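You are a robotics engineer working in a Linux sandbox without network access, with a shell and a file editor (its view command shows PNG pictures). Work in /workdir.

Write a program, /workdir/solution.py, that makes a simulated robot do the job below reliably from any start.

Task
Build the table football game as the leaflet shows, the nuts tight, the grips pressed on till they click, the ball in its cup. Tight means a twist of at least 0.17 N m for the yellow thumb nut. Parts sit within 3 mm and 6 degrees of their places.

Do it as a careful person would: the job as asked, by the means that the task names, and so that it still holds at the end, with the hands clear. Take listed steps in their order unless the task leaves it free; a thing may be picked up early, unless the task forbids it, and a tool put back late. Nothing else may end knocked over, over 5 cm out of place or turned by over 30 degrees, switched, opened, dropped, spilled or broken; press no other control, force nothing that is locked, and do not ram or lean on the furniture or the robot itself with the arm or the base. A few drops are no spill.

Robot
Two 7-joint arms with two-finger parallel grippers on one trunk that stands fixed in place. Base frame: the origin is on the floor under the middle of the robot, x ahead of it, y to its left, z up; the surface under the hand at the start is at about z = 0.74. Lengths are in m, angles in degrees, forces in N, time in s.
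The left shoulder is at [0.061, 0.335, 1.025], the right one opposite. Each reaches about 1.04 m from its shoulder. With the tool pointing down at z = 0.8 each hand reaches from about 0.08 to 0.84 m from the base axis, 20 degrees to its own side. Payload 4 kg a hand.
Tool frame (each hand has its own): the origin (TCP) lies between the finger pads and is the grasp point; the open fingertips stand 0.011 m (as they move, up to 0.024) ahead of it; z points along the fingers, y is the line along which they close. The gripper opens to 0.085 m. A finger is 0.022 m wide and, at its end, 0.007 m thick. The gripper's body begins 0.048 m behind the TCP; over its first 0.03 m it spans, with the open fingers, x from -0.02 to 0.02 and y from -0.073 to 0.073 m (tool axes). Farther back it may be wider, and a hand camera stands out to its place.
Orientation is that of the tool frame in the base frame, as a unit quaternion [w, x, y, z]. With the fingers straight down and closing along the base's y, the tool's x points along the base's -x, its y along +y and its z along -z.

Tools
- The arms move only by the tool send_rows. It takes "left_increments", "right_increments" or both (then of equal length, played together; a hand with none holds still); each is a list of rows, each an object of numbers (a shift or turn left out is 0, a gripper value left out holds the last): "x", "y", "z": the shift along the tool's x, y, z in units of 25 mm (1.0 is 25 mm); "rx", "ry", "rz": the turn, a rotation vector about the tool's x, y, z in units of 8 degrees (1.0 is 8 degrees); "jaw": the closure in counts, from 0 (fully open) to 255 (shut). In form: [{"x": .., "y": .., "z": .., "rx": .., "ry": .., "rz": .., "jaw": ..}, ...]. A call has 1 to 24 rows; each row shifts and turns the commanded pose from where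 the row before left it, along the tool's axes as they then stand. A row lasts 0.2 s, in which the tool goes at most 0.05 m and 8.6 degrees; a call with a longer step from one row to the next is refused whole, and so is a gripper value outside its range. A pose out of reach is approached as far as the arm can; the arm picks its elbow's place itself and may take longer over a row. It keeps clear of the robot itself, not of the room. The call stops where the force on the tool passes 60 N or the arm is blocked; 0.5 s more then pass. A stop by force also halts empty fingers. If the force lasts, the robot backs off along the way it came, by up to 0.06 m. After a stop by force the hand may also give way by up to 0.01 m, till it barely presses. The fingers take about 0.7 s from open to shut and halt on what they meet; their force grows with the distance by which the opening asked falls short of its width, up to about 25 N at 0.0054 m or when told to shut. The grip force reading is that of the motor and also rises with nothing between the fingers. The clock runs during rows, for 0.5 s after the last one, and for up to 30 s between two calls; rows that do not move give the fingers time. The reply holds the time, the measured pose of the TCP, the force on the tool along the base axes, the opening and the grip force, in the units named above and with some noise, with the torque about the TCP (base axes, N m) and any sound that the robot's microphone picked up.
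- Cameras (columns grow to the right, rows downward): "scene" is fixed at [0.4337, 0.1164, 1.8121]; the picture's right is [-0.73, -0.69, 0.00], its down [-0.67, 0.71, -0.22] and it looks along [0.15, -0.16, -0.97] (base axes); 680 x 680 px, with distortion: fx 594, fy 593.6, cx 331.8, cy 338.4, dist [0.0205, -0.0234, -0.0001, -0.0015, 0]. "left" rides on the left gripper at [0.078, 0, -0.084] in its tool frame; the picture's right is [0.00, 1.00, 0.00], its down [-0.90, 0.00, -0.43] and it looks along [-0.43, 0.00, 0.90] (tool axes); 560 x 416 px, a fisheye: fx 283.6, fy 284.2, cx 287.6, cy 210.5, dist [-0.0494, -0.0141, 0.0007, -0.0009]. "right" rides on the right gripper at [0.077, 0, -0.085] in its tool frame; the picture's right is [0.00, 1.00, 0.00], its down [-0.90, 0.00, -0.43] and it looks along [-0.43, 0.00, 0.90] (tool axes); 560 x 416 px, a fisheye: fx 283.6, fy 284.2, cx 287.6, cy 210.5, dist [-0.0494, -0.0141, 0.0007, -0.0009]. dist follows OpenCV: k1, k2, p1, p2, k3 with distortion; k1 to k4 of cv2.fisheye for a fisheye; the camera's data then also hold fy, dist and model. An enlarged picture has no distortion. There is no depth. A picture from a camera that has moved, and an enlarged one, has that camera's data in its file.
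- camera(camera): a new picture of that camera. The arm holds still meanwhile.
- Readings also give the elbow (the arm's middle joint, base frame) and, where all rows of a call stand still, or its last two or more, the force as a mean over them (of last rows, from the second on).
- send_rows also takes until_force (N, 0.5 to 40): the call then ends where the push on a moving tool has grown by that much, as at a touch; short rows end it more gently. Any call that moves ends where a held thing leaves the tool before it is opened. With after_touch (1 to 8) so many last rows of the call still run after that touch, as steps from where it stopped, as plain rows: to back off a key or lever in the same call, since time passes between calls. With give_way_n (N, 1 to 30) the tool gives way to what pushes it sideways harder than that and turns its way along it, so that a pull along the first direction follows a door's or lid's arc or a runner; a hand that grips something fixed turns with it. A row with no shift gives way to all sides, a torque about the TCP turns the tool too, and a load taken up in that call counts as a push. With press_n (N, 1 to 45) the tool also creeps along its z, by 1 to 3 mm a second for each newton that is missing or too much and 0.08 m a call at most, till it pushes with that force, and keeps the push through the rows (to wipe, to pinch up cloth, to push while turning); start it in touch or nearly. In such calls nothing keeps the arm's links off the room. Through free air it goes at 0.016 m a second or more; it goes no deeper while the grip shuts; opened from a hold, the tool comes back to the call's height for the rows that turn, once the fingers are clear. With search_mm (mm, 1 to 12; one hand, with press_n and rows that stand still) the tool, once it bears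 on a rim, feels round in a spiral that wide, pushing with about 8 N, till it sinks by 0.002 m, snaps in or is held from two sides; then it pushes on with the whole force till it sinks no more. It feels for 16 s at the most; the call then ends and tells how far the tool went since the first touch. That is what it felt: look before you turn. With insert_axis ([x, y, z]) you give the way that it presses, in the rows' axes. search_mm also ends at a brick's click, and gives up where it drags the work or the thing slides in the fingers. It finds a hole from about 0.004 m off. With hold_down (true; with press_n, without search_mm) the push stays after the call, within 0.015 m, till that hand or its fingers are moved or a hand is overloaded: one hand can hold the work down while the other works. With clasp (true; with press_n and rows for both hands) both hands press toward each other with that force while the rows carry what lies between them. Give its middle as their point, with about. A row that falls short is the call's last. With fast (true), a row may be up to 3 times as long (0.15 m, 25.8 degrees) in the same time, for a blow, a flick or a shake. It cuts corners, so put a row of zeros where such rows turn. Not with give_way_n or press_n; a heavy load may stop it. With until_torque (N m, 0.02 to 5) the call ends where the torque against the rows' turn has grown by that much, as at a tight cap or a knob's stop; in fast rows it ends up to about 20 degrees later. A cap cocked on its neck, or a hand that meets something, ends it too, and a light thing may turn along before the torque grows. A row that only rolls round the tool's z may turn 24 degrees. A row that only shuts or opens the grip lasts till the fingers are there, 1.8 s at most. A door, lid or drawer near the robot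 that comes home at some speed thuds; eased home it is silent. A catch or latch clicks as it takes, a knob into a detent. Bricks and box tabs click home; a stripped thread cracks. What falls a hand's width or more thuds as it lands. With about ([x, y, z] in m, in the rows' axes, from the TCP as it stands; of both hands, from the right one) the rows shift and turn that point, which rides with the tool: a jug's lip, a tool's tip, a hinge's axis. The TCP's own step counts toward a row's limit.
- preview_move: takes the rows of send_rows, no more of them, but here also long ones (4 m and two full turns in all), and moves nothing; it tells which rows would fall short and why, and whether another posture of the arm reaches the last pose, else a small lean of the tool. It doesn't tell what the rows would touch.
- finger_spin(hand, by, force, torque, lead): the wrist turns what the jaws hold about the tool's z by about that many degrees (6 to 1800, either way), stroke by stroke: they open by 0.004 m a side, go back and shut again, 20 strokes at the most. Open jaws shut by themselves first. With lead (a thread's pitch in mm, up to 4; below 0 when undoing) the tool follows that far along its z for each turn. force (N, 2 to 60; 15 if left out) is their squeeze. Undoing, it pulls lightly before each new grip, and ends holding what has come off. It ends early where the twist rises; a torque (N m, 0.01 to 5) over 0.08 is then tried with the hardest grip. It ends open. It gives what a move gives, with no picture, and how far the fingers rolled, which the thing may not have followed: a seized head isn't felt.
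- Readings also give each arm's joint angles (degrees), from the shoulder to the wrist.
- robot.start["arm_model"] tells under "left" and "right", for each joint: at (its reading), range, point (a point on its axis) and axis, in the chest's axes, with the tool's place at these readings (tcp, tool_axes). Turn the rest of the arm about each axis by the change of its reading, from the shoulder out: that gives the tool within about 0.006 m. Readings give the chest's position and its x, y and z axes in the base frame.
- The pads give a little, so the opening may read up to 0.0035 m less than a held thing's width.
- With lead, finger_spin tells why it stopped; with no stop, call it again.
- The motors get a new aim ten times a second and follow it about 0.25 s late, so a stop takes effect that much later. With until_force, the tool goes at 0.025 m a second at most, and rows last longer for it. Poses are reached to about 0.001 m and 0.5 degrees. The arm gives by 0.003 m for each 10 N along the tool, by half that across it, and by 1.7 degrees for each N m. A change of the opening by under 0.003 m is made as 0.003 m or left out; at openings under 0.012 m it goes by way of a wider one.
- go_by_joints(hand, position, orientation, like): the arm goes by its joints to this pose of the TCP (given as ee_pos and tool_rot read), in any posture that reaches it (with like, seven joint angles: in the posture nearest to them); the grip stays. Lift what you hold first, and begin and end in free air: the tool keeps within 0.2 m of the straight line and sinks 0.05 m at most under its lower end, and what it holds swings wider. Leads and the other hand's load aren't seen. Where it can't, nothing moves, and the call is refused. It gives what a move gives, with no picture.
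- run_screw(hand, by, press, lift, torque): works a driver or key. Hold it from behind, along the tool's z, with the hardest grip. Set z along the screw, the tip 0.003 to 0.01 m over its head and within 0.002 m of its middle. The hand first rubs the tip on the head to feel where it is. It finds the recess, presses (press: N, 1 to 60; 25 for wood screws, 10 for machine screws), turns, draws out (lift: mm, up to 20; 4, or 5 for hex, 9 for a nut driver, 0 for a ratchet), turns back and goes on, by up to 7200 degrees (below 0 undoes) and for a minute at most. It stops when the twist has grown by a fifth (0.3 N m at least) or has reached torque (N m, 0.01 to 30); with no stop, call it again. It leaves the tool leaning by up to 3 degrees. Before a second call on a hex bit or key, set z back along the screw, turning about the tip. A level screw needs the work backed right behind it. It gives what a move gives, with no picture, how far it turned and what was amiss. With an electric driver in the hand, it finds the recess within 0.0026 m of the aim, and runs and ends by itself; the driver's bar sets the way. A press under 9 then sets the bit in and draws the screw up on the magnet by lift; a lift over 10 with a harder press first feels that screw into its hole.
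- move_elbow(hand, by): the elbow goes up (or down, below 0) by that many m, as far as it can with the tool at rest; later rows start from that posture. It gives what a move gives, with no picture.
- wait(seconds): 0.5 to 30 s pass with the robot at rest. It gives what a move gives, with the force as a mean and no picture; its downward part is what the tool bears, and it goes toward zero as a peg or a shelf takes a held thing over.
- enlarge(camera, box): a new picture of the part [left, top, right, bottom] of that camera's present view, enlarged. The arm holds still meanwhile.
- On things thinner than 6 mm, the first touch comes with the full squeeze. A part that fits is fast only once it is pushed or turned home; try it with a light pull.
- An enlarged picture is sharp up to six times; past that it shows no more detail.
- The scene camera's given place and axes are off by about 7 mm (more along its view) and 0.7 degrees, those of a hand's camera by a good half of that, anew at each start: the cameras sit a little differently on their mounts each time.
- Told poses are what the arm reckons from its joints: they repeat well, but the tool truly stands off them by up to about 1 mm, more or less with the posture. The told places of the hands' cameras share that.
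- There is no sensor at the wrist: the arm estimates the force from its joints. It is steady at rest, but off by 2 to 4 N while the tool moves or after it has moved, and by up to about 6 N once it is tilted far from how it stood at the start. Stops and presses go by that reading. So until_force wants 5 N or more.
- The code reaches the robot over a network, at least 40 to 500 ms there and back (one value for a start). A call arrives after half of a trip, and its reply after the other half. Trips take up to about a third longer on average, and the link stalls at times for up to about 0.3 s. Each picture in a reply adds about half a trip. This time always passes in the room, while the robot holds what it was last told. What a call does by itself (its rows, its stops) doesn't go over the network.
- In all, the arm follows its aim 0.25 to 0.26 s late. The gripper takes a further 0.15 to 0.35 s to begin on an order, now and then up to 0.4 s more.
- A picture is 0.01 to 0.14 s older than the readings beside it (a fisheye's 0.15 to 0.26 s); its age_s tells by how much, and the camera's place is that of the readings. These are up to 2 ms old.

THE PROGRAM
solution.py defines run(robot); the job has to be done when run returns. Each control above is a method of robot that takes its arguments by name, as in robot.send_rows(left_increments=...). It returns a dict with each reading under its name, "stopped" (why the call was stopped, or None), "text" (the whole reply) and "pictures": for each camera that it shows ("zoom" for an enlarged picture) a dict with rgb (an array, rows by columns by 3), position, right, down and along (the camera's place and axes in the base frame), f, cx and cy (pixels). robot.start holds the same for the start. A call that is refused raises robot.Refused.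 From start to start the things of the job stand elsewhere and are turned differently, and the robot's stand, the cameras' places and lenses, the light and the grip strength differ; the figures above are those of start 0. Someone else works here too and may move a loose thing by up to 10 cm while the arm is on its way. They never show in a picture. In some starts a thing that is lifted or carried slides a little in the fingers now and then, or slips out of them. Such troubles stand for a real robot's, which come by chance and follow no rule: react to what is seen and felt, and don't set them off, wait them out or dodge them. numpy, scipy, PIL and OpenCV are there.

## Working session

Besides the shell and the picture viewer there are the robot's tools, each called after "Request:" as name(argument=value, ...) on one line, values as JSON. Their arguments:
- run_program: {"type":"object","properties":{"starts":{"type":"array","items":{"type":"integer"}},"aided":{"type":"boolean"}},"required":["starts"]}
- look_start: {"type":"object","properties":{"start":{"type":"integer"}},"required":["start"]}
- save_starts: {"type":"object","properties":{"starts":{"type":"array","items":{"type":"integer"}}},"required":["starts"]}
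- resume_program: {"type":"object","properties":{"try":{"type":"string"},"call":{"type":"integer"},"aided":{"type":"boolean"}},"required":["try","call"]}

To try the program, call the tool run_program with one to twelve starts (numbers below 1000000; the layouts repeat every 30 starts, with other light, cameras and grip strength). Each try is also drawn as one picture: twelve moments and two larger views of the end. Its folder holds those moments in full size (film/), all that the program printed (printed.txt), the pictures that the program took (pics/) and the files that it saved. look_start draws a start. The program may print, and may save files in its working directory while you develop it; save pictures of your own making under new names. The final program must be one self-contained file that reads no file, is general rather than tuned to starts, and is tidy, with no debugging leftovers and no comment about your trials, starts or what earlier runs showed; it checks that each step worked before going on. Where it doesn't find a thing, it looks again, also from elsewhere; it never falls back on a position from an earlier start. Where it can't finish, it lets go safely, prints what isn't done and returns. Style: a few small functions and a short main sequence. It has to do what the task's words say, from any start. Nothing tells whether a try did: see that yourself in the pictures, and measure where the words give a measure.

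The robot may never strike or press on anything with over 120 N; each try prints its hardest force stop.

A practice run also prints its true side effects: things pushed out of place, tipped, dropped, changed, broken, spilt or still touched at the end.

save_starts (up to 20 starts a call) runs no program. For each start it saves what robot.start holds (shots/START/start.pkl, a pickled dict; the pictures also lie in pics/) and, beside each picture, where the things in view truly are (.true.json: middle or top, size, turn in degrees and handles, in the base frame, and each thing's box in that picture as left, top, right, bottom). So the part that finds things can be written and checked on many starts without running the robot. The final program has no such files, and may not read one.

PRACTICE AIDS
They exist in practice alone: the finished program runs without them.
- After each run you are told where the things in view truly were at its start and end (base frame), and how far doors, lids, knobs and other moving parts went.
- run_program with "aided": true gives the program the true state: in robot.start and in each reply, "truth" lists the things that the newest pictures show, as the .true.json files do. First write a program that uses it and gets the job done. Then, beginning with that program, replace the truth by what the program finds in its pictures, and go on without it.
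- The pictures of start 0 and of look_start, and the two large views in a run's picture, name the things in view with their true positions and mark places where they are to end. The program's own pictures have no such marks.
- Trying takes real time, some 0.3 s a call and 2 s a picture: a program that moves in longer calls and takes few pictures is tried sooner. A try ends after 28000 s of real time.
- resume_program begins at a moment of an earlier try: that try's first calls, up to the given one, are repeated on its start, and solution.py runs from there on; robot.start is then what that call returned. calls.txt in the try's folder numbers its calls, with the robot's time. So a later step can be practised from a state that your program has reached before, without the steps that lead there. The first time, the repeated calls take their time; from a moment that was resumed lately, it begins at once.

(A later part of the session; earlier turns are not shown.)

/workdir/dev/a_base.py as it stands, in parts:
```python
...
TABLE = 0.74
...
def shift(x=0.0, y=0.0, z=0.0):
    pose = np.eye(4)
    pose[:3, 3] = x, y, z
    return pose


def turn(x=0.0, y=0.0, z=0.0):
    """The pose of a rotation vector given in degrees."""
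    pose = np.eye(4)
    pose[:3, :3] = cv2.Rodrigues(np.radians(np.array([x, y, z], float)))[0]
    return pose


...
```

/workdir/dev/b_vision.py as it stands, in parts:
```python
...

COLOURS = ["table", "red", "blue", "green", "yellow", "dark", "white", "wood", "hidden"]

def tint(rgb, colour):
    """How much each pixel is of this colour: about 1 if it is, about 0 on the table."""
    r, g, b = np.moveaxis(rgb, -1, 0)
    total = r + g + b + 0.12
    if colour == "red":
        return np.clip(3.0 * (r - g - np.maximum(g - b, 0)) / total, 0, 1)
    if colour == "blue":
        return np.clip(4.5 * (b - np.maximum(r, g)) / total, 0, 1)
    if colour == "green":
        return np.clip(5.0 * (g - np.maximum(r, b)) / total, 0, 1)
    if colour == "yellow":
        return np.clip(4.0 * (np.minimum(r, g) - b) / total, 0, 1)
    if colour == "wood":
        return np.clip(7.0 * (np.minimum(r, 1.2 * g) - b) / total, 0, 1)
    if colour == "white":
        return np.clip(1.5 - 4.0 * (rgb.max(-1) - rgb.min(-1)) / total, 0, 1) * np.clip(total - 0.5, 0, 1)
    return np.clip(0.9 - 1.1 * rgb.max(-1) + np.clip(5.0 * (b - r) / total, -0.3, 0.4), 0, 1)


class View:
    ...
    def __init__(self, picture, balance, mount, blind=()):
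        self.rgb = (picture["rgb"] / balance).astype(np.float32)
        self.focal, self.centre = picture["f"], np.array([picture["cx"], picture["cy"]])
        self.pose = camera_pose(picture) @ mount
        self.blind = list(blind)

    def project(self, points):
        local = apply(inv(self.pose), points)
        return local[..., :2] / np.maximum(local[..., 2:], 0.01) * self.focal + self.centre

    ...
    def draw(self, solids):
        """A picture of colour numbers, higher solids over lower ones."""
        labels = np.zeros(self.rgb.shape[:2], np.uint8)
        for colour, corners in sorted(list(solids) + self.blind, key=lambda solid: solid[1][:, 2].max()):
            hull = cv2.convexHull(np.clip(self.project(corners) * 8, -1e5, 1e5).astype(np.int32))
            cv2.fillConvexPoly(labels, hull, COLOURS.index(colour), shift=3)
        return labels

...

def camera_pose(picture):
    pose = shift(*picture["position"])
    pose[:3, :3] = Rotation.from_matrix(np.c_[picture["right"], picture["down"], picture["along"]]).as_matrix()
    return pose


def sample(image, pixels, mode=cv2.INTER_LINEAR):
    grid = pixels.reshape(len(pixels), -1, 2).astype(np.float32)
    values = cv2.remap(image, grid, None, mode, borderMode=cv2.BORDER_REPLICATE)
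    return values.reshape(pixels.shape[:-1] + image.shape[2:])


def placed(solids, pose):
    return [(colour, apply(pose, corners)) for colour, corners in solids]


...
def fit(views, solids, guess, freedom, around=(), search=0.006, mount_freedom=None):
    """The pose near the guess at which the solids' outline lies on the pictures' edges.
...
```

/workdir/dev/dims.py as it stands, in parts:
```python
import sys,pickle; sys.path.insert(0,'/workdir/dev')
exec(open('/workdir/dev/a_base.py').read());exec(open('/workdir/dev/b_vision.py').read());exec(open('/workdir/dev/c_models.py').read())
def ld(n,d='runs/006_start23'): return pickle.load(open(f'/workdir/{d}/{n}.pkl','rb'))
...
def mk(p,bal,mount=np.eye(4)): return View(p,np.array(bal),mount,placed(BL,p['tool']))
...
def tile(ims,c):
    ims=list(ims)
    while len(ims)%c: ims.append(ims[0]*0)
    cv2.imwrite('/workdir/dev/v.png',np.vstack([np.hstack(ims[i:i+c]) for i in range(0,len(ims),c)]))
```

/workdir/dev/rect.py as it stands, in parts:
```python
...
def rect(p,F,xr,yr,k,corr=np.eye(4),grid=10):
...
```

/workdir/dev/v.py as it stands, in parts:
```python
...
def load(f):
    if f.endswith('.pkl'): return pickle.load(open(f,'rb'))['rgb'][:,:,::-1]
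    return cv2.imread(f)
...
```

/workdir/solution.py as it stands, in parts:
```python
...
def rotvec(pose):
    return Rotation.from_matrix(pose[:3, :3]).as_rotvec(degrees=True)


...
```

View /workdir/dev/v.png

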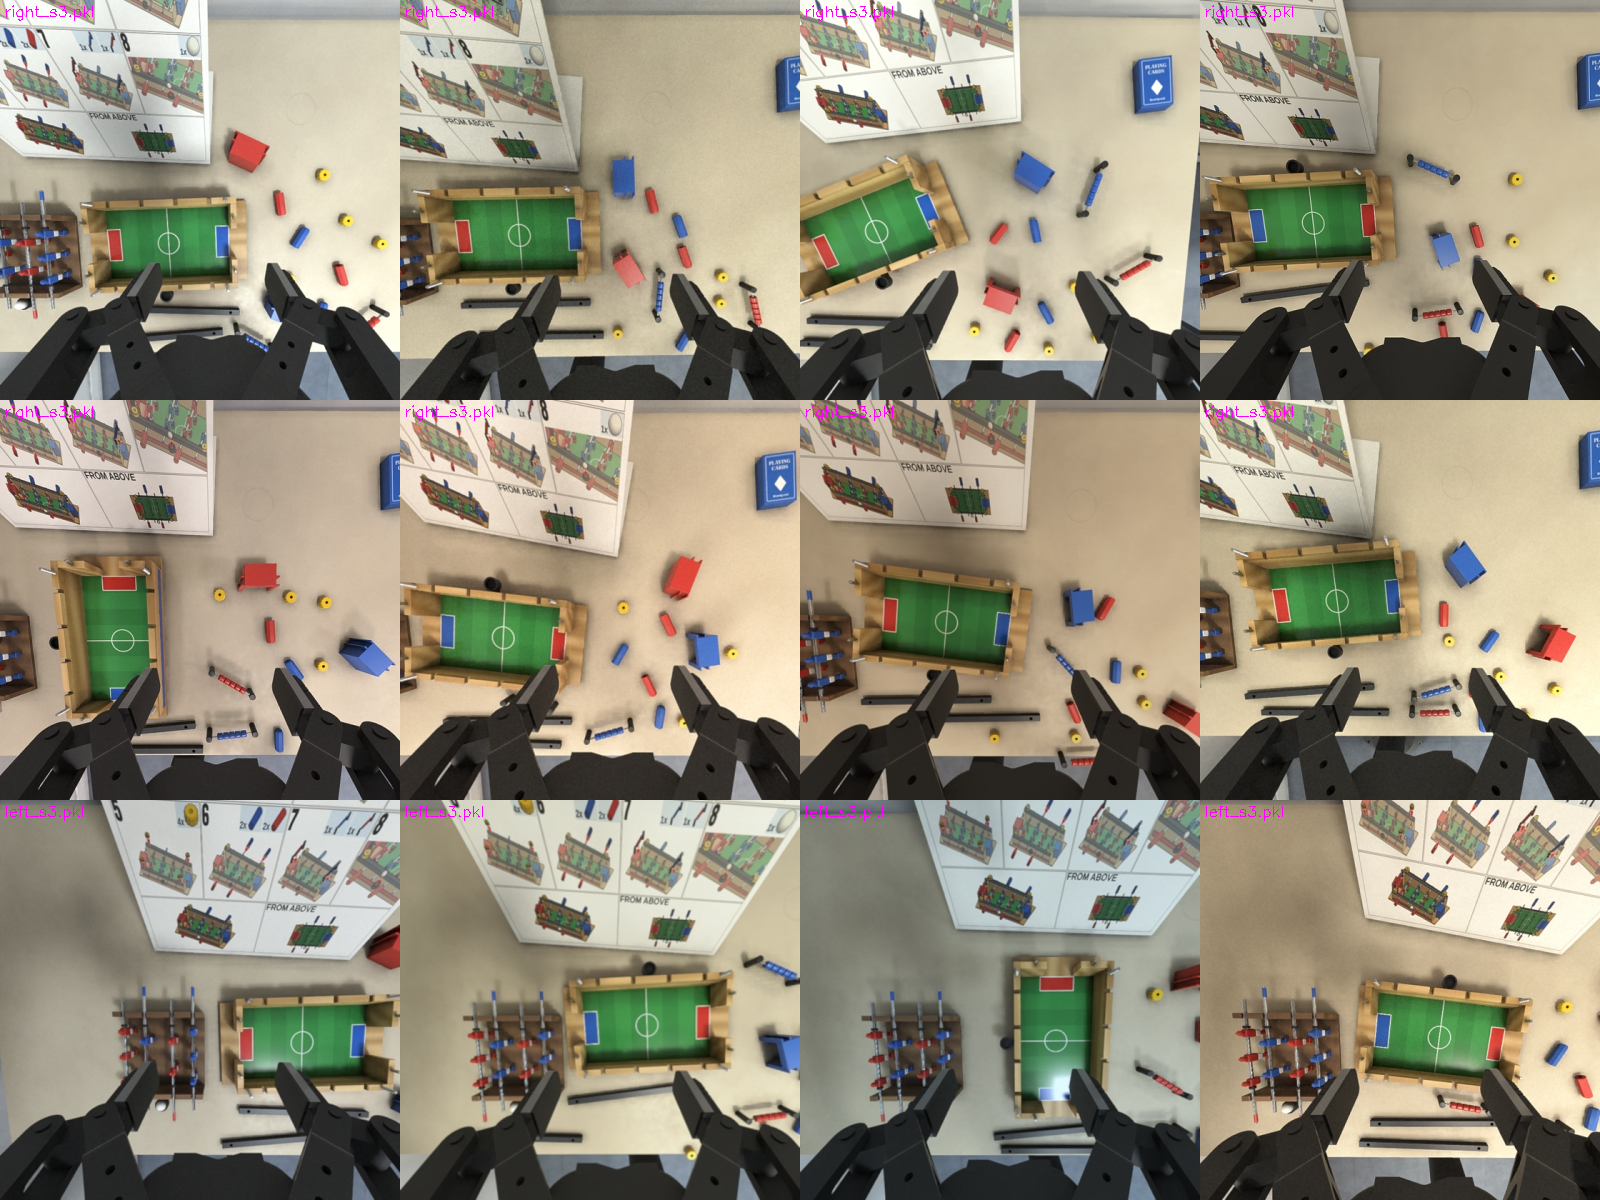

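```bash
cd /workdir && cat > dev/d6.py <<'E'
exec(open('/workdir/dev/dims.py').read())
G=np.stack(np.meshgrid(np.arange(0.46,0.86,0.005),np.arange(-0.6,0.75,0.005),[0.74]),-1).reshape(-1,3)
for s in (0,8,17,18,26):
  for side in ('left','right'):
    out=[]
    for n in ('s0','s1','s2','s3','c0','c1','c2','c3'):
        p=ld(f'{side}_{n}',f'runs/008_start{s}');v=mk(p,(1,1,1))
        u=v.project(G);ok=((u>2)&(u<557)).all(1);u=u[ok]
        c=sample(v.rgb,u);c=c[sample(v.draw([]),u,cv2.INTER_NEAREST)==0]
        l=np.log(c+3);ch=np.c_[l[:,0]-l[:,1],l[:,2]-l[:,1]];b=c[:,1]>np.percentile(c[:,1],40);m=np.median(ch[b],0)
        for r in (.15,.1,.06,.04): k=b&(np.linalg.norm(ch-m,axis=1)<r);m=ch[k].mean(0)
        out.append('%5.2f,%5.2f,%3d/%3d'%(*m,np.median(c[k,1]),np.percentile(v.rgb[...,1][v.draw([])==0],85)))
    print(s,side[0],' '.join(out))
E
python3 dev/d6.py
python3 - <<'E'
import json,numpy as np
for s in range(30):
    T=json.load(open(f'/workdir/shots/{s}/pics/000_scene.true.json'))['things']
    o=[]
    for t in T:
        x,y,_=t['centre'];d=min(np.hypot(x-.061,y-.335),np.hypot(x-.061,y+.335))
        if d>0.72 and 'rod' not in t['name'][-3:] and 'cab' not in t['name']:o.append('%s(%.2f,%.2f,%d|%.2f)'%(t['name'].split()[-1],x,y,t['yaw'],d))
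    c=[t for t in T if 'cab' in t['name']][0]
    print(s,c['centre'][:2],c['yaw'],*o)
E
```

```text
0 l  0.03,-0.09,195/196  0.03,-0.09,184/192  0.03,-0.10,177/183  0.03,-0.10,165/207  0.03,-0.09,191/197  0.03,-0.09,195/194  0.03,-0.09,181/189  0.03,-0.10,165/184
0 r  0.03,-0.11,219/231  0.03,-0.11,210/235  0.03,-0.11,220/229  0.03,-0.11,224/231  0.04,-0.11,199/230  0.03,-0.11,184/204  0.04,-0.11,210/220  0.03,-0.11,206/214
8 l  0.07,-0.16,212/223  0.06,-0.16,205/207  0.07,-0.16,184/189  0.06,-0.16,216/253  0.07,-0.15,221/225  0.06,-0.15,220/223  0.06,-0.16,230/254  0.07,-0.16,200/218
8 r  0.05,-0.14,201/207  0.05,-0.14,221/226  0.05,-0.14,219/220  0.05,-0.14,201/227  0.05,-0.14,196/214  0.05,-0.14,195/207  0.05,-0.14,221/232  0.05,-0.14,200/225
17 l  0.05,-0.16,193/197  0.05,-0.16,187/192  0.05,-0.17,168/183  0.05,-0.17,175/218  0.05,-0.16,196/204  0.04,-0.16,211/208  0.05,-0.16,194/210  0.05,-0.16,183/208
17 r  0.07,-0.17,196/207  0.07,-0.17,222/233  0.07,-0.17,198/203  0.07,-0.17,183/193  0.08,-0.18,176/195  0.07,-0.17,177/187  0.07,-0.17,195/197  0.07,-0.17,185/201
18 l -0.03,-0.07,181/187 -0.03,-0.07,164/169 -0.03,-0.08,148/153 -0.02,-0.08,154/190 -0.02,-0.07,184/177 -0.03,-0.07,179/182 -0.03,-0.07,182/196 -0.02,-0.08,177/191
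18 r  0.09,-0.12,177/183  0.09,-0.12,183/192  0.10,-0.12,174/178  0.10,-0.12,176/192  0.10,-0.12,162/174  0.10,-0.12,173/184  0.10,-0.12,170/174  0.10,-0.12,160/167
26 l  0.11,-0.17,179/183  0.10,-0.16,171/180  0.11,-0.17,153/157  0.11,-0.17,160/197  0.11,-0.17,179/185  0.10,-0.16,177/176  0.10,-0.16,167/182  0.11,-0.17,178/191
26 r  0.12,-0.20,158/166  0.12,-0.20,165/183  0.12,-0.19,181/191  0.12,-0.20,171/178  0.13,-0.20,150/172  0.13,-0.20,148/160  0.12,-0.20,153/157  0.13,-0.20,138/151
0 [0.683, -0.043] -88.0 goal(0.89,-0.21,156|0.84) grip(0.79,-0.30,-80|0.73)
1 [0.728, 0.076] -100.0 goal(0.90,-0.20,-154|0.85) grip(0.79,-0.25,-99|0.73)
2 [0.694, 0.065] -87.0
3 [0.683, 0.045] -92.0
4 [0.658, 0.185] -90.0 goal(0.81,-0.21,-88|0.76) grip(0.76,-0.07,-100|0.75)
5 [0.71, 0.066] -89.0 goal(0.84,-0.17,92|0.80) grip(0.80,-0.23,-75|0.74)
6 [0.741, 0.033] -94.0
7 [0.723, 0.069] -100.0 grip(0.79,-0.29,-109|0.73)
8 [0.715, 0.151] -68.0 goal(0.85,-0.18,149|0.80) bar(0.82,-0.31,71|0.76)
9 [0.718, 0.027] 83.0
10 [0.679, -0.041] -91.0
11 [0.706, 0.058] -92.0 bar(0.80,-0.17,-84|0.75) goal(0.88,-0.35,-85|0.82)
12 [0.717, 0.118] -86.0 goal(0.85,-0.19,84|0.81)
13 [0.783, -0.006] 88.0
14 [0.691, 0.052] -91.0 goal(0.77,-0.19,-70|0.72)
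15 [0.733, 0.076] -100.0
16 [0.78, 0.023] -85.0 goal(0.86,-0.25,129|0.81)
17 [0.756, 0.083] 93.0 bar(0.85,-0.18,157|0.81)
18 [0.706, 0.074] -180.0 goal(0.84,-0.23,1|0.78)
19 [0.723, -0.033] -78.0 goal(0.90,-0.29,129|0.84)
20 [0.731, 0.182] -91.0 goal(0.83,-0.08,-153|0.81) grip(0.80,-0.20,-83|0.76)
21 [0.727, 0.101] 84.0 goal(0.84,-0.28,70|0.78)
22 [0.69, -0.013] -87.0 goal(0.81,-0.28,-69|0.75) grip(0.83,-0.41,-72|0.78)
23 [0.662, 0.087] -88.0 goal(0.85,0.02,21|0.85)
24 [0.718, 0.061] 93.0 goal(0.82,-0.40,172|0.76) grip(0.78,-0.25,-82|0.72)
25 [0.701, -0.001] -77.0 goal(0.88,-0.26,95|0.83)
26 [0.734, 0.005] -97.0 goal(0.78,-0.28,-83|0.72)
27 [0.673, 0.062] -93.0
28 [0.73, 0.047] -69.0
29 [0.726, 0.027] -88.0
```

```bash
cd /workdir && cat dev/rect.py | head -20; cat > dev/d7.py <<'E'
exec(open('/workdir/dev/dims.py').read())
from rect import rect
ML=pickle.load(open('dev/mountL23.pkl','rb'))
ims=[rect(ld(n),shift(0.675,0.36,0.74+z),(-140,140),(-120,120),2.8,ML) for n,z in (('rack0',0.0),('rack3',0.008),('rack2',0.06),('rack4',0.06))]
tile(ims,2)
E
python3 dev/d7.py
```

```text
import sys,pickle; sys.path.insert(0,'/workdir/dev')
from a_base import *
def campose(p):
    C=np.eye(4);C[:3,:3]=Rotation.from_matrix(np.c_[p['right'],p['down'],p['along']]).as_matrix();C[:3,3]=p['position'];return C
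def rect(p,F,xr,yr,k,corr=np.eye(4),grid=10):
    # F: plane frame; xr,yr in mm; k px/mm
    X,Y=np.meshgrid(np.arange(xr[0],xr[1],1/k),np.arange(yr[1],yr[0],-1/k))
    P=apply(inv(campose(p)@corr)@F,np.dstack([X,Y,0*X])/1000)
    u=(P[...,0]/P[...,2]*p['f']+p['cx']).astype('f4');v=(P[...,1]/P[...,2]*p['f']+p['cy']).astype('f4')
    im=cv2.remap(p['rgb'][:,:,::-1].copy(),u,v,cv2.INTER_CUBIC)
    ov=im.copy()
    for x in range(int(np.ceil(xr[0]/grid))*grid,xr[1],grid):
        c=int(round((x-xr[0])*k));cv2.line(ov,(c,0),(c,im.shape[0]),(255,255,0),1);
        if x%(2*grid)==0: cv2.putText(im,str(x),(c-10,10),0,0.35,(0,0,0),1)
    for y in range(int(np.ceil(yr[0]/grid))*grid,yr[1],grid):
        c=int(round((yr[1]-y)*k));cv2.line(ov,(0,c),(im.shape[1],c),(255,255,0),1);
        if y%(2*grid)==0:cv2.putText(im,str(y),(0,c+3),0,0.35,(0,0,0),1)
    return cv2.addWeighted(im,0.75,ov,0.25,0)
def ld(n,d='runs/006_start23'): return pickle.load(open(f'/workdir/{d}/{n}.pkl','rb'))
def tri(obs,corr=np.eye(4)):
```

View /workdir/dev/v.png

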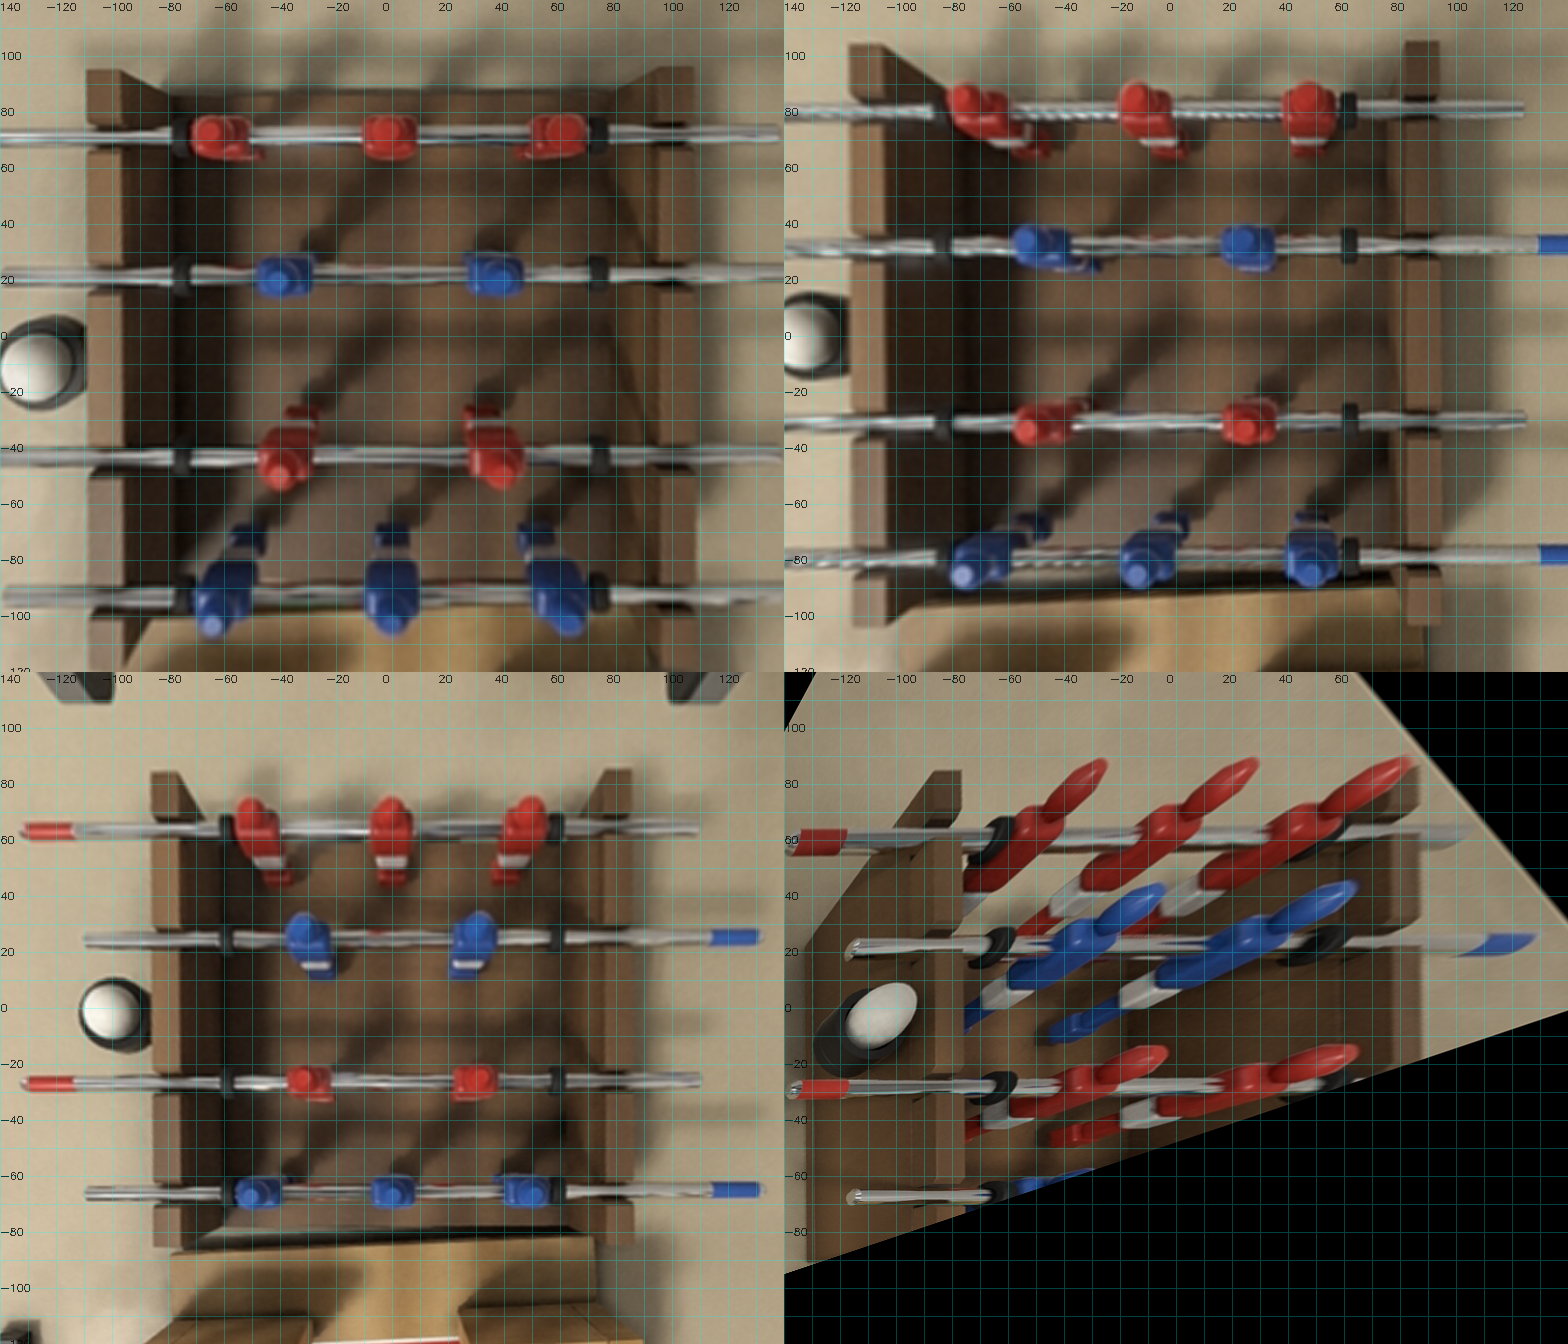

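```bash
cd /workdir && cat > dev/c_models.py <<'E'


# ---------------------------------------------------------------- the parts (convex solids, in mm)

def mm(x=0.0, y=0.0, z=0.0, yaw=0.0):
    return shift(x / 1000, y / 1000, z / 1000) @ turn(z=yaw)


def box(colour, x, y, z):
    return colour, np.array([[a, b, c] for a in x for b in y for c in z]) / 1000


def lathe(colour, profile, at=(0, 0, 0), axis=2, sides=20):
    """A round solid from pairs of (place along the axis, radius)."""
    angles = (np.arange(sides) + 0.5) * 2 * np.pi / sides
    rings = [np.c_[radius * np.cos(angles), radius * np.sin(angles), np.full(sides, place)]
             for place, radius in profile]
    return colour, (np.roll(np.vstack(rings), axis - 2, axis=1) + at) / 1000


def cabinet_shape():
    """x points to the blue goal, the cup hangs on the -y side."""
    solids = [box("wood", (-181, 181), (-92, 92), (0, 11.9)), box("green", (-140, 140), (-80, 80), (12,)),
              lathe("white", [(12.01, 25.9)], sides=32), lathe("green", [(12.02, 23.6)], sides=32),
              box("white", (-1.1, 1.1), (-80, 80), (12.03,)), lathe("dark", [(42, 13.5), (54, 13.5)], (0, -108, 0))]
    for side, colour in ((-1, "red"), (1, "blue")):
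        solids += [box("white", (side * 109, side * 140), (-37.3, 37.3), (12.01,)),
                   box(colour, (side * 111.4, side * 138.4), (-35, 35), (12.02,)),
                   box("wood", (-152, 152), (side * 80, side * 92), (12, 64))]
        for half in (-1, 1):
            solids += [box("wood", (side * 140, side * 152), (half * 31.5, half * 92), (12, 64)),
                       lathe("hidden", [(64, 3), (88, 3)], (side * 130, half * 86, 0), sides=8),
                       lathe("hidden", [(64, 3), (76, 3)], (side * 146, half * 52, 0), sides=8)]
    return solids


def goal_shape(colour):
    """The mouth is at -x."""
    solids = [box(colour, (-21, 21), (-30.5, 30.5), (49, 52)), box(colour, (18, 21), (-30.5, 30.5), (0, 52))]
    for side in (-1, 1):
        solids += [box(colour, x, (side * 27.5, side * y), (0, 52))
                   for x, y in (((-21, 21), 30.5), ((-21, -18), 37), ((-5, -2), 37))]
    return solids


def rod_shape(colour, men):
    """The coloured tip is at +x."""
    solids = [lathe("dark", [(side * 58, 6), (side * 62, 6)], axis=0, sides=12) for side in (-1, 1)]
    solids += [lathe("hidden", [(a, 2.5), (b, 2.5)], axis=0, sides=6) for a, b in ((-112, -62), (62, 116))]
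    solids.append(lathe(colour, [(117, 3.1), (132.5, 3.1)], axis=0, sides=12))
    for x in men:
        solids += [lathe(colour, [(5, 3.5), (9, 4.9), (13, 4.9), (16, 2.5)], (x, 0, 0), sides=10),
                   box(colour, (x - 7.25, x + 7.25), (-5, 5), (-12, 5)), box("white", (x - 6, x + 6), (-4, 4), (-23, -12)),
                   box(colour, (x - 4, x + 4), (-3.5, 3.5), (-35, -23)), box(colour, (x - 5.5, x + 5.5), (-4, 4), (-43, -35))]
    return solids


def rack_shape():
    return [box("brown", (-88, 88), (-87, 87), (0, 8)), box("brown", (-88, -78), (-87, 87), (8, 58)),
            box("brown", (78, 88), (-87, 87), (8, 58)), lathe("dark", [(42, 13.3), (54, 13.3)], (-102, 0, 0))]


def rail_shape():
    return [box("dark", (-152, 152), (-7, 7), (0, 12))]


def nut_shape():
    return [lathe("yellow", [(0, 7.5), (4, 7.5)]), lathe("yellow", [(4, 12), (14, 12)])]


def grip_shape(colour):
    """The bore is at -x, the closed and chamfered end at +x."""
    return [lathe(colour, [(-25, 10), (21, 10), (25, 8)], axis=0, sides=8)]


def bar_shape(colour):
    return [lathe("dark", [(0, 7), (35, 7)], (side * 52, 0, 0)) for side in (-1, 1)] + \
        [lathe(colour, [(-6.3, 5), (-4.3, 7), (4.3, 7), (6.3, 5)], (13.5 * bead, 0, 27), 0, 12) for bead in range(-2, 3)]


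def ball_shape():
    return [lathe("white", [(9.5 * np.sin(a), 9.5 * np.cos(a)) for a in np.radians(np.arange(-80, 81, 16))])]
E
cat > dev/d_find.py <<'E'


# ---------------------------------------------------------------- finding things

CELL = 0.002


class Plan:
    """What several views show of a rectangle of the table, as seen from straight above."""

    def __init__(self, views, low, high):
        self.views, self.low = views, np.array(low, float)
        self.grid = np.stack(np.meshgrid(*(np.arange(a, b, CELL) for a, b in zip(low, high)), indexing="ij"), -1)
        self.masks = [(view.draw([]) == 0).astype(np.float32) for view in views]
        self.layers = {}

    def layer(self, colour, height):
        """How much each cell is of this colour at this height; steep and near views count most."""
        if (colour, height) not in self.layers:
            points = np.dstack([self.grid, np.full(self.grid.shape[:2], height)])
            total, weights = 0.0, 1e-9
            for view, mask in zip(self.views, self.masks):
                pixels, rays = view.project(points), view.pose[:3, 3] - points
                seen = sample(mask, pixels) * ((pixels > 0) & (pixels < len(mask) - 1)).all(-1)
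                weight = seen * (rays[..., 2] / np.linalg.norm(rays, axis=2)) ** 10
                total, weights = total + weight * sample(tint(view.rgb, colour), pixels), weights + weight
            self.layers[colour, height] = (total / weights).astype(np.float32)
        return self.layers[colour, height]

    def footprint(self, solids, low=None, size=None):
        """The height of the solids over each cell."""
        heights = np.zeros(size or self.grid.shape[:2], np.float32)
        for _, corners in sorted(solids, key=lambda solid: solid[1][:, 2].max()):
            cells = (corners[:, 1::-1] - (self.low if low is None else low)[::-1]) / CELL
            cv2.fillConvexPoly(heights, cv2.convexHull(np.round(cells * 8).astype(np.int32)), corners[:, 2].max(), shift=3)
        return heights

    def matches(self, shape, rest, period, count, taken=()):
        """The likeliest upright poses of a shape, by how well its colours fit from above."""
        radius = max(np.linalg.norm(corners[:, :2], axis=1).max() for _, corners in shape)
        half = int(radius / CELL) + 5
        colours = {colour for colour, _ in shape} & {"red", "blue", "green", "yellow", "dark"} or {"white"}
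        yaws = np.arange(0, period, np.clip(0.3 / radius, 2, 10))
        scores = np.zeros((len(yaws),) + self.grid.shape[:2], np.float32)
        for colour in colours:
            solids = [solid for solid in shape if solid[0] == colour]
            level = np.median([0.8 * corners[:, 2].max() + 0.2 * corners[:, 2].min() for _, corners in solids])
            layer = self.layer(colour, round(TABLE + rest + level, 3))
            for score, yaw in zip(scores, yaws):
                inside = self.footprint(placed(solids, shift(z=1) @ turn(z=yaw)), np.full(2, -half * CELL), (2 * half + 1,) * 2) > 0
                ring = (cv2.dilate(inside.astype(np.uint8), disc(3)) > 0) & ~inside
                score += cv2.filter2D(layer, -1, inside / inside.sum() - ring / ring.sum()) / len(colours)
        best, found = scores.max(0) * (self.footprint(taken) == 0), []
        for _ in range(count):
            cell = np.unravel_index(best.argmax(), best.shape)
            pose = shift(*self.grid[cell], TABLE + rest) @ turn(z=yaws[scores[(slice(None),) + cell].argmax()])
            found.append((best[cell], pose))
            best[cv2.dilate(self.footprint(placed(shape, pose)), disc(4)) > 0] = 0
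            best[cell] = 0
        return found


def disc(radius):
    return cv2.getStructuringElement(cv2.MORPH_ELLIPSE, (2 * radius + 1,) * 2)
E
python3 - <<'E'
import re
p='/workdir/dev/b_vision.py';s=open(p).read()
s=s.replace('"white", "wood", "hidden"]','"white", "wood", "brown", "hidden"]')
s=s.replace('''        self.rgb = (picture["rgb"] / balance).astype(np.float32)
        self.focal, self.centre = picture["f"], np.array([picture["cx"], picture["cy"]])
        self.pose = camera_pose(picture) @ mount
        self.blind = list(blind)
''','''        self.rgb = (picture["rgb"] / balance).astype(np.float32)
        self.focal, self.centre = picture["f"], np.array([picture["cx"], picture["cy"]])
        self.pose = camera_pose(picture) @ mount
        self.blind = list(blind)
        self.rgb /= np.percentile(self.rgb.mean(2)[self.draw([]) == 0], 80)
''')
s=s.replace('''def camera_pose(picture):''','''def table_colour(view):
    """The commonest hue among the brighter pixels that look at the table."""
    places = np.mgrid[0.46:0.86:0.005, -0.6:0.75:0.005, TABLE:1:1].reshape(3, -1).T
    pixels = view.project(places)
    colours = sample(view.rgb, pixels[((pixels > 0) & (pixels < len(view.rgb) - 1)).all(1)]) + 1e-3
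    colours = colours[(colours[:, 1] > np.percentile(colours[:, 1], 40)) & (colours.max(1) < 0.99 * view.rgb.max())]
    hues = colours / colours[:, 1:2]
    hue = np.median(hues, 0)
    for reach in (0.15, 0.08, 0.04):
        hue = hues[np.linalg.norm(hues - hue, axis=1) < reach].mean(0)
    return hue


def camera_pose(picture):''')
open(p,'w').write(s)
p='/workdir/dev/dims.py';s=open(p).read()
s=s.replace("def ld(","exec(open('/workdir/dev/d_find.py').read())\ndef ld(",1)
open(p,'w').write(s)
E
cat > dev/d8.py <<'E'
exec(open('/workdir/dev/dims.py').read())
import json,time
def loadviews(s,names=('s0','s1','s2','s3')):
    V={}
    for side in ('left','right'):
        P=[ld(f'{side}_{n}',f'runs/008_start{s}') for n in names]
        bal=table_colour(mk(ld(f'{side}_s2',f'runs/008_start{s}'),(1,1,1)))
        V[side]=[mk(p,bal) for p in P]
    return V
ATT,DEF=(-48,0,48),(-30,30)
full=sum((placed(rod_shape(c,m),mm(0,y,55.5,a)) for c,m,y,a in (('blue',ATT,-66,0),('red',DEF,-26,180),('blue',DEF,26,0),('red',ATT,66,180))),[])
if __name__=='__main__':
  ims=[]
  for s in map(int,sys.argv[1:]):
    V=loadviews(s);t=time.time()
    plan=Plan(V['left']+V['right'],(0.39,-0.66),(0.98,0.8));taken=[]
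    im=np.dstack([plan.layer('blue',0.76)+0.4*plan.layer('dark',0.75),plan.layer('green',0.752)+plan.layer('yellow',0.75)+0.4*plan.layer('dark',0.75),plan.layer('red',0.76)+plan.layer('yellow',0.75)+0.4*plan.layer('dark',0.75)])
    im=np.clip(im*255,0,255).astype('u1').copy();o=[]
    for name,shape,per,n in [('cab',cabinet_shape(),360,1),('rack',[q for q in full if q[0]!='dark'],360,1)]+[(c[0]+k,f(c),p,n) for k,f,p,n in (('bar',bar_shape,180,1),('goal',goal_shape,360,1),('grip',grip_shape,180,2)) for c in ('red','blue')]+[('nut',nut_shape(),1,4),('rail',rail_shape(),180,2)]:
        F=plan.matches(shape,0.00925 if 'grip' in name else 0,per,n+1,taken)
        o.append(name+' '+' '.join('%.2f'%f[0] for f in F[:n])+'|%.2f'%F[n][0])
        for sc,pose in F[:n]:
            S=placed(shape+(rack_shape() if name=='rack' else []),pose);taken+=S
            c,_=cv2.findContours((plan.footprint(S)>0).astype('u1'),cv2.RETR_EXTERNAL,cv2.CHAIN_APPROX_NONE);cv2.drawContours(im,c,-1,(255,255,255),1)
    print(s,*o,'%.1fs'%(time.time()-t));ims.append(im[::-1,::-1])
  tile(ims,2)
E
python3 dev/d8.py 0 5 8 16 17 18 21 26
```

```text
0 cab 0.57|0.16 rack 0.51|0.48 rbar 0.40|0.21 bbar 0.33|0.27 rgoal 0.62|0.28 bgoal 0.70|0.65 rgrip 0.59 0.45|0.44 bgrip 0.69 0.52|0.40 nut 0.66 0.64 0.59 0.57|0.13 rail 0.33 0.31|0.30 12.3s
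5 cab 0.66|0.20 rack 0.47|0.46 rbar 0.50|0.18 bbar 0.53|0.26 rgoal 0.51|0.29 bgoal 0.71|0.70 rgrip 0.69 0.64|0.35 bgrip 0.72 0.67|0.47 nut 0.69 0.62 0.61 0.51|0.13 rail 0.50 0.42|0.34 12.8s
8 cab 0.64|0.18 rack 0.54|0.54 rbar 0.49|0.22 bbar 0.55|0.30 rgoal 0.63|0.26 bgoal 0.59|0.56 rgrip 0.63 0.60|0.28 bgrip 0.75 0.72|0.39 nut 0.64 0.53 0.51 0.48|0.12 rail 0.41 0.41|0.32 12.6s
16 cab 0.64|0.18 rack 0.50|0.49 rbar 0.46|0.18 bbar 0.50|0.23 rgoal 0.62|0.28 bgoal 0.57|0.29 rgrip 0.61 0.58|0.36 bgrip 0.65 0.62|0.37 nut 0.66 0.58 0.53 0.36|0.15 rail 0.47 0.44|0.34 12.0s
17 cab 0.69|0.20 rack 0.53|0.52 rbar 0.48|0.20 bbar 0.57|0.27 rgoal 0.54|0.24 bgoal 0.63|0.50 rgrip 0.54 0.53|0.35 bgrip 0.58 0.57|0.52 nut 0.69 0.67 0.58 0.41|0.10 rail 0.53 0.40|0.35 11.9s
18 cab 0.70|0.23 rack 0.54|0.53 rbar 0.54|0.20 bbar 0.58|0.31 rgoal 0.64|0.30 bgoal 0.60|0.56 rgrip 0.70 0.70|0.38 bgrip 0.76 0.73|0.50 nut 0.71 0.69 0.69 0.62|0.10 rail 0.45 0.40|0.34 12.2s
21 cab 0.57|0.19 rack 0.45|0.44 rbar 0.37|0.17 bbar 0.51|0.29 rgoal 0.55|0.25 bgoal 0.61|0.55 rgrip 0.64 0.61|0.32 bgrip 0.77 0.72|0.46 nut 0.68 0.64 0.59 0.52|0.10 rail 0.40 0.36|0.34 12.5s
26 cab 0.71|0.19 rack 0.53|0.52 rbar 0.40|0.20 bbar 0.54|0.30 rgoal 0.55|0.30 bgoal 0.57|0.55 rgrip 0.72 0.68|0.54 bgrip 0.80 0.77|0.37 nut 0.60 0.59 0.57 0.47|0.12 rail 0.51 0.42|0.28 12.2s
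```

View /workdir/dev/v.png

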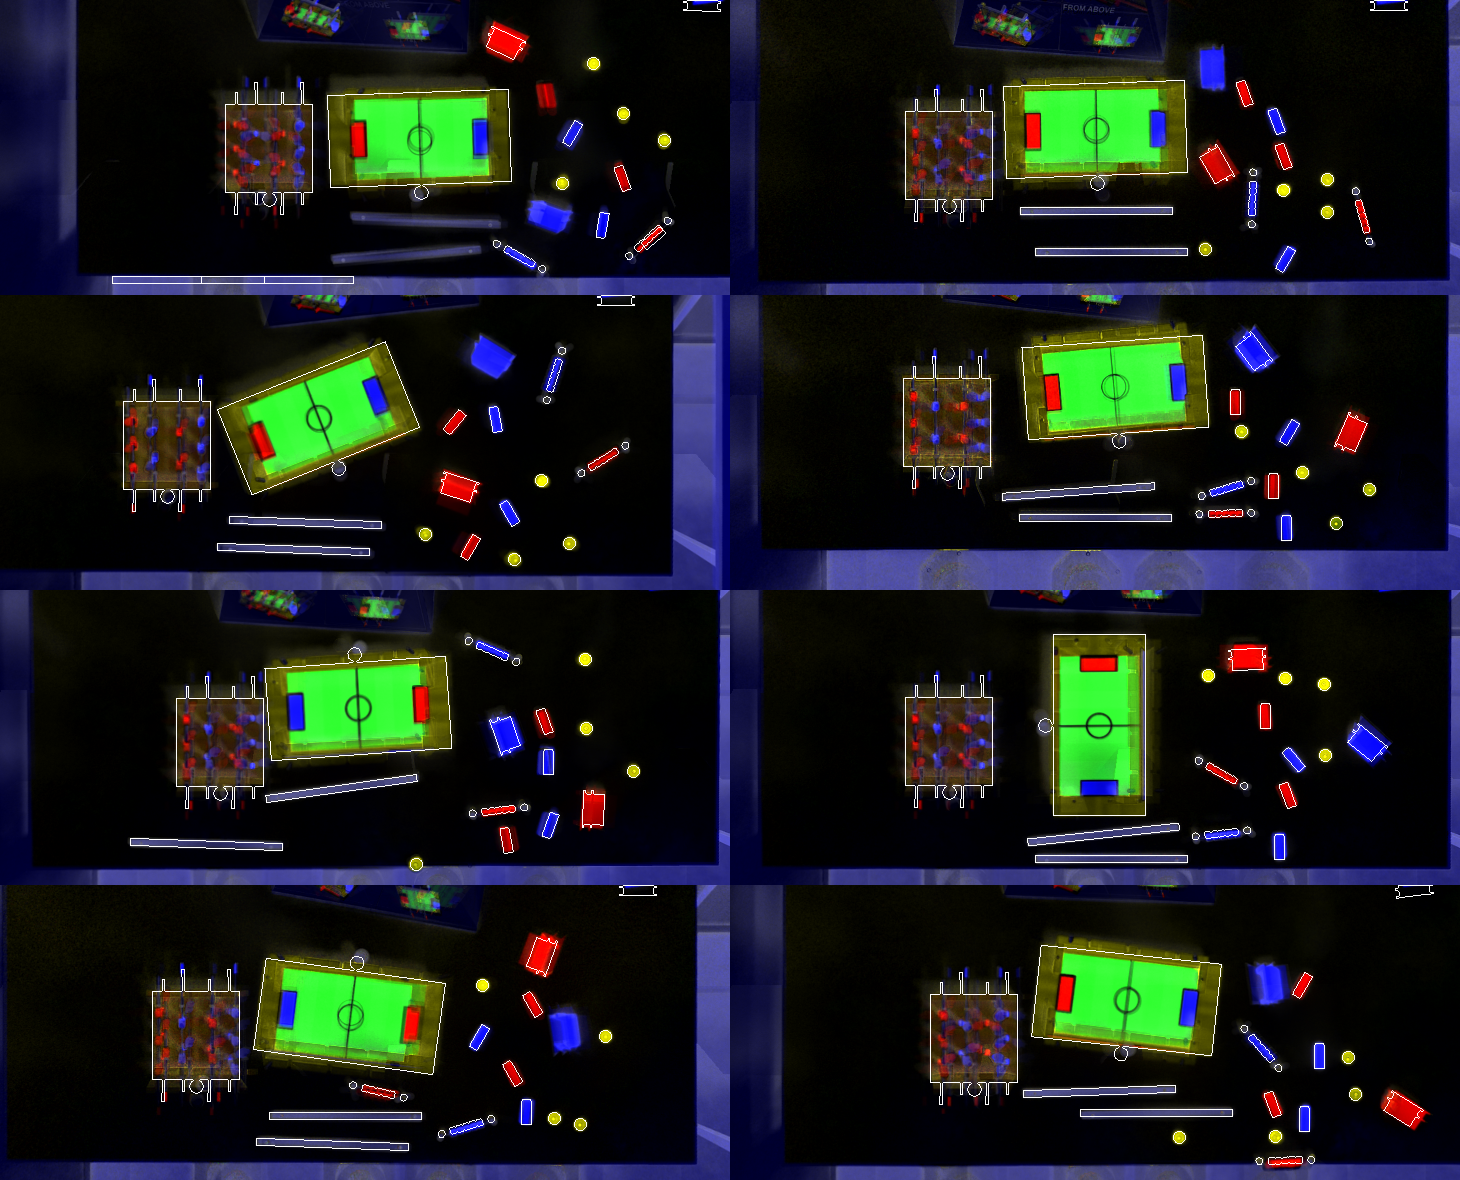

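```bash
cd /workdir
python3 - <<'E'
p='/workdir/dev/b_vision.py';s=open(p).read()
s=s.replace('''    if colour == "white":''','''    if colour == "table":
        return np.clip(2.0 - 60.0 * (rgb.max(-1) - rgb.min(-1)) / total, 0, 1) * (total > 1.3)
    if colour == "white":''')
open(p,'w').write(s)
E
cat > dev/d9.py <<'E'
__name__='x';exec(open('/workdir/dev/d8.py').read())
ims=[]
for s in (0,16,17,18,26,8):
    V=loadviews(s);C=loadviews(s,('c0','c1','c2','c3'))
    plan=Plan(V['left']+V['right'],(0.39,-0.3),(0.98,0.5))
    t=time.time();cab=plan.matches(cabinet_shape(),0,360,1)[0][1];t1=time.time()
    for side in V:
        A=C[side]+V[side]
        p,sh,M=fit(A,cabinet_shape(),cab,[10,10,2,.3,.3,3],search=0.012,mount_freedom=[5,5,5,.5,.5,.5])
        p,sh2,M2=fit(A,cabinet_shape(),p,[10,10,2,.3,.3,3],search=0.003,mount_freedom=[5,5,5,.5,.5,.5])
        print(s,side,(p[:3,3]*1000).round(1),rotvec(p).round(2),'%.2f %.2f'%(sh,sh2),((M@M2)[:3,3]*1000).round(1),rotvec(M@M2).round(2),(M2[:3,3]*1000).round(1),'%.1f %.1f'%(t1-t,time.time()-t1))
    plan=Plan(V['left']+V['right'],(0.36,-0.74),(1.06,0.86))
    im=np.dstack([plan.layer('table',0.74),plan.layer('table',0.74),plan.layer('dark',0.75)])
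    ims.append(np.clip(im*255,0,255).astype('u1')[::-1,::-1])
tile(ims,2)
E
python3 dev/d9.py
```

```text
0 left [698.2 -42.2 738.1] [-5.000e-02  8.000e-02 -8.799e+01] 0.89 0.89 [-0.3  6.   7.1] [ 0.02  0.16 -0.17] [-0.  -0.1  0.2] 3.8 0.2
0 right [698.6 -41.1 739.3] [ 1.000e-02  6.000e-02 -8.791e+01] 0.89 0.89 [ 2.1  1.8 -9.1] [-0.03  0.14  0.02] [-0.  0. -0.] 3.8 0.5
16 left [795.9  25.2 738.6] [  0.18  -0.17 -85.18] 0.88 0.87 [ 3.9  0.3 -5.3] [-0.    0.03  0.37] [-0.  -0.1  0.1] 3.7 0.2
16 right [796.6  24.7 735.5] [-3.300e-01  2.000e-02 -8.531e+01] 0.93 0.93 [-0.3 -4.  -0.4] [-0.31  0.4  -0.24] [-0.  -0.3  0.5] 3.7 0.5
17 left [740.6  82.7 738.6] [ 0.11 -0.13 92.74] 0.85 0.83 [ 1.1 -3.   1.3] [-0.53 -0.2   0.19] [ 0.  -0.3  0.3] 3.8 0.3
17 right [740.9  82.4 738.1] [-0.17  0.27 92.76] 0.92 0.92 [-3.9  3.3 -2.8] [-0.38  0.54  0.13] [-0.1 -0.2  0.2] 3.8 0.5
18 left [706.2  58.8 739.9] [-1.7000e-01 -3.0000e-02 -1.7975e+02] 0.91 0.92 [ 4.  -0.6  1.3] [-0.2  -0.37  0.09] [ 0.  -0.1  0.1] 4.0 0.3
18 right [705.7  59.3 740.8] [-9.0000e-02 -1.3000e-01 -1.7987e+02] 0.86 0.86 [-0.2  0.1  1.1] [-0.15  0.14  0.  ] [-0.   0.  -0.1] 4.0 0.5
26 left [749.4   3.9 737.9] [ 4.000e-02 -1.400e-01 -9.721e+01] 0.87 0.86 [ 2.9 -3.   4.4] [ 0.14 -0.45 -0.06] [ 0.  -0.1  0.3] 3.8 0.3
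26 right [749.1   3.6 738.6] [ -0.25  -0.14 -97.11] 0.95 0.95 [ 0.9 -2.6  3.2] [-0.21  0.08 -0.17] [ 0.  -0.2  0.2] 3.8 0.5
8 left [729.1 157.6 737.6] [ 6.00e-02  4.00e-02 -6.84e+01] 0.90 0.89 [ 3.2  4.3 -2.9] [ 0.09  0.11 -0.09] [ 0.  -0.1  0.1] 3.9 0.3
8 right [729.4 156.8 738.6] [  0.14  -0.1  -68.34] 0.89 0.89 [-1.  -0.2  7.4] [ 0.65  0.37 -0.38] [ 0.  -0.2  0.4] 3.9 0.5
```

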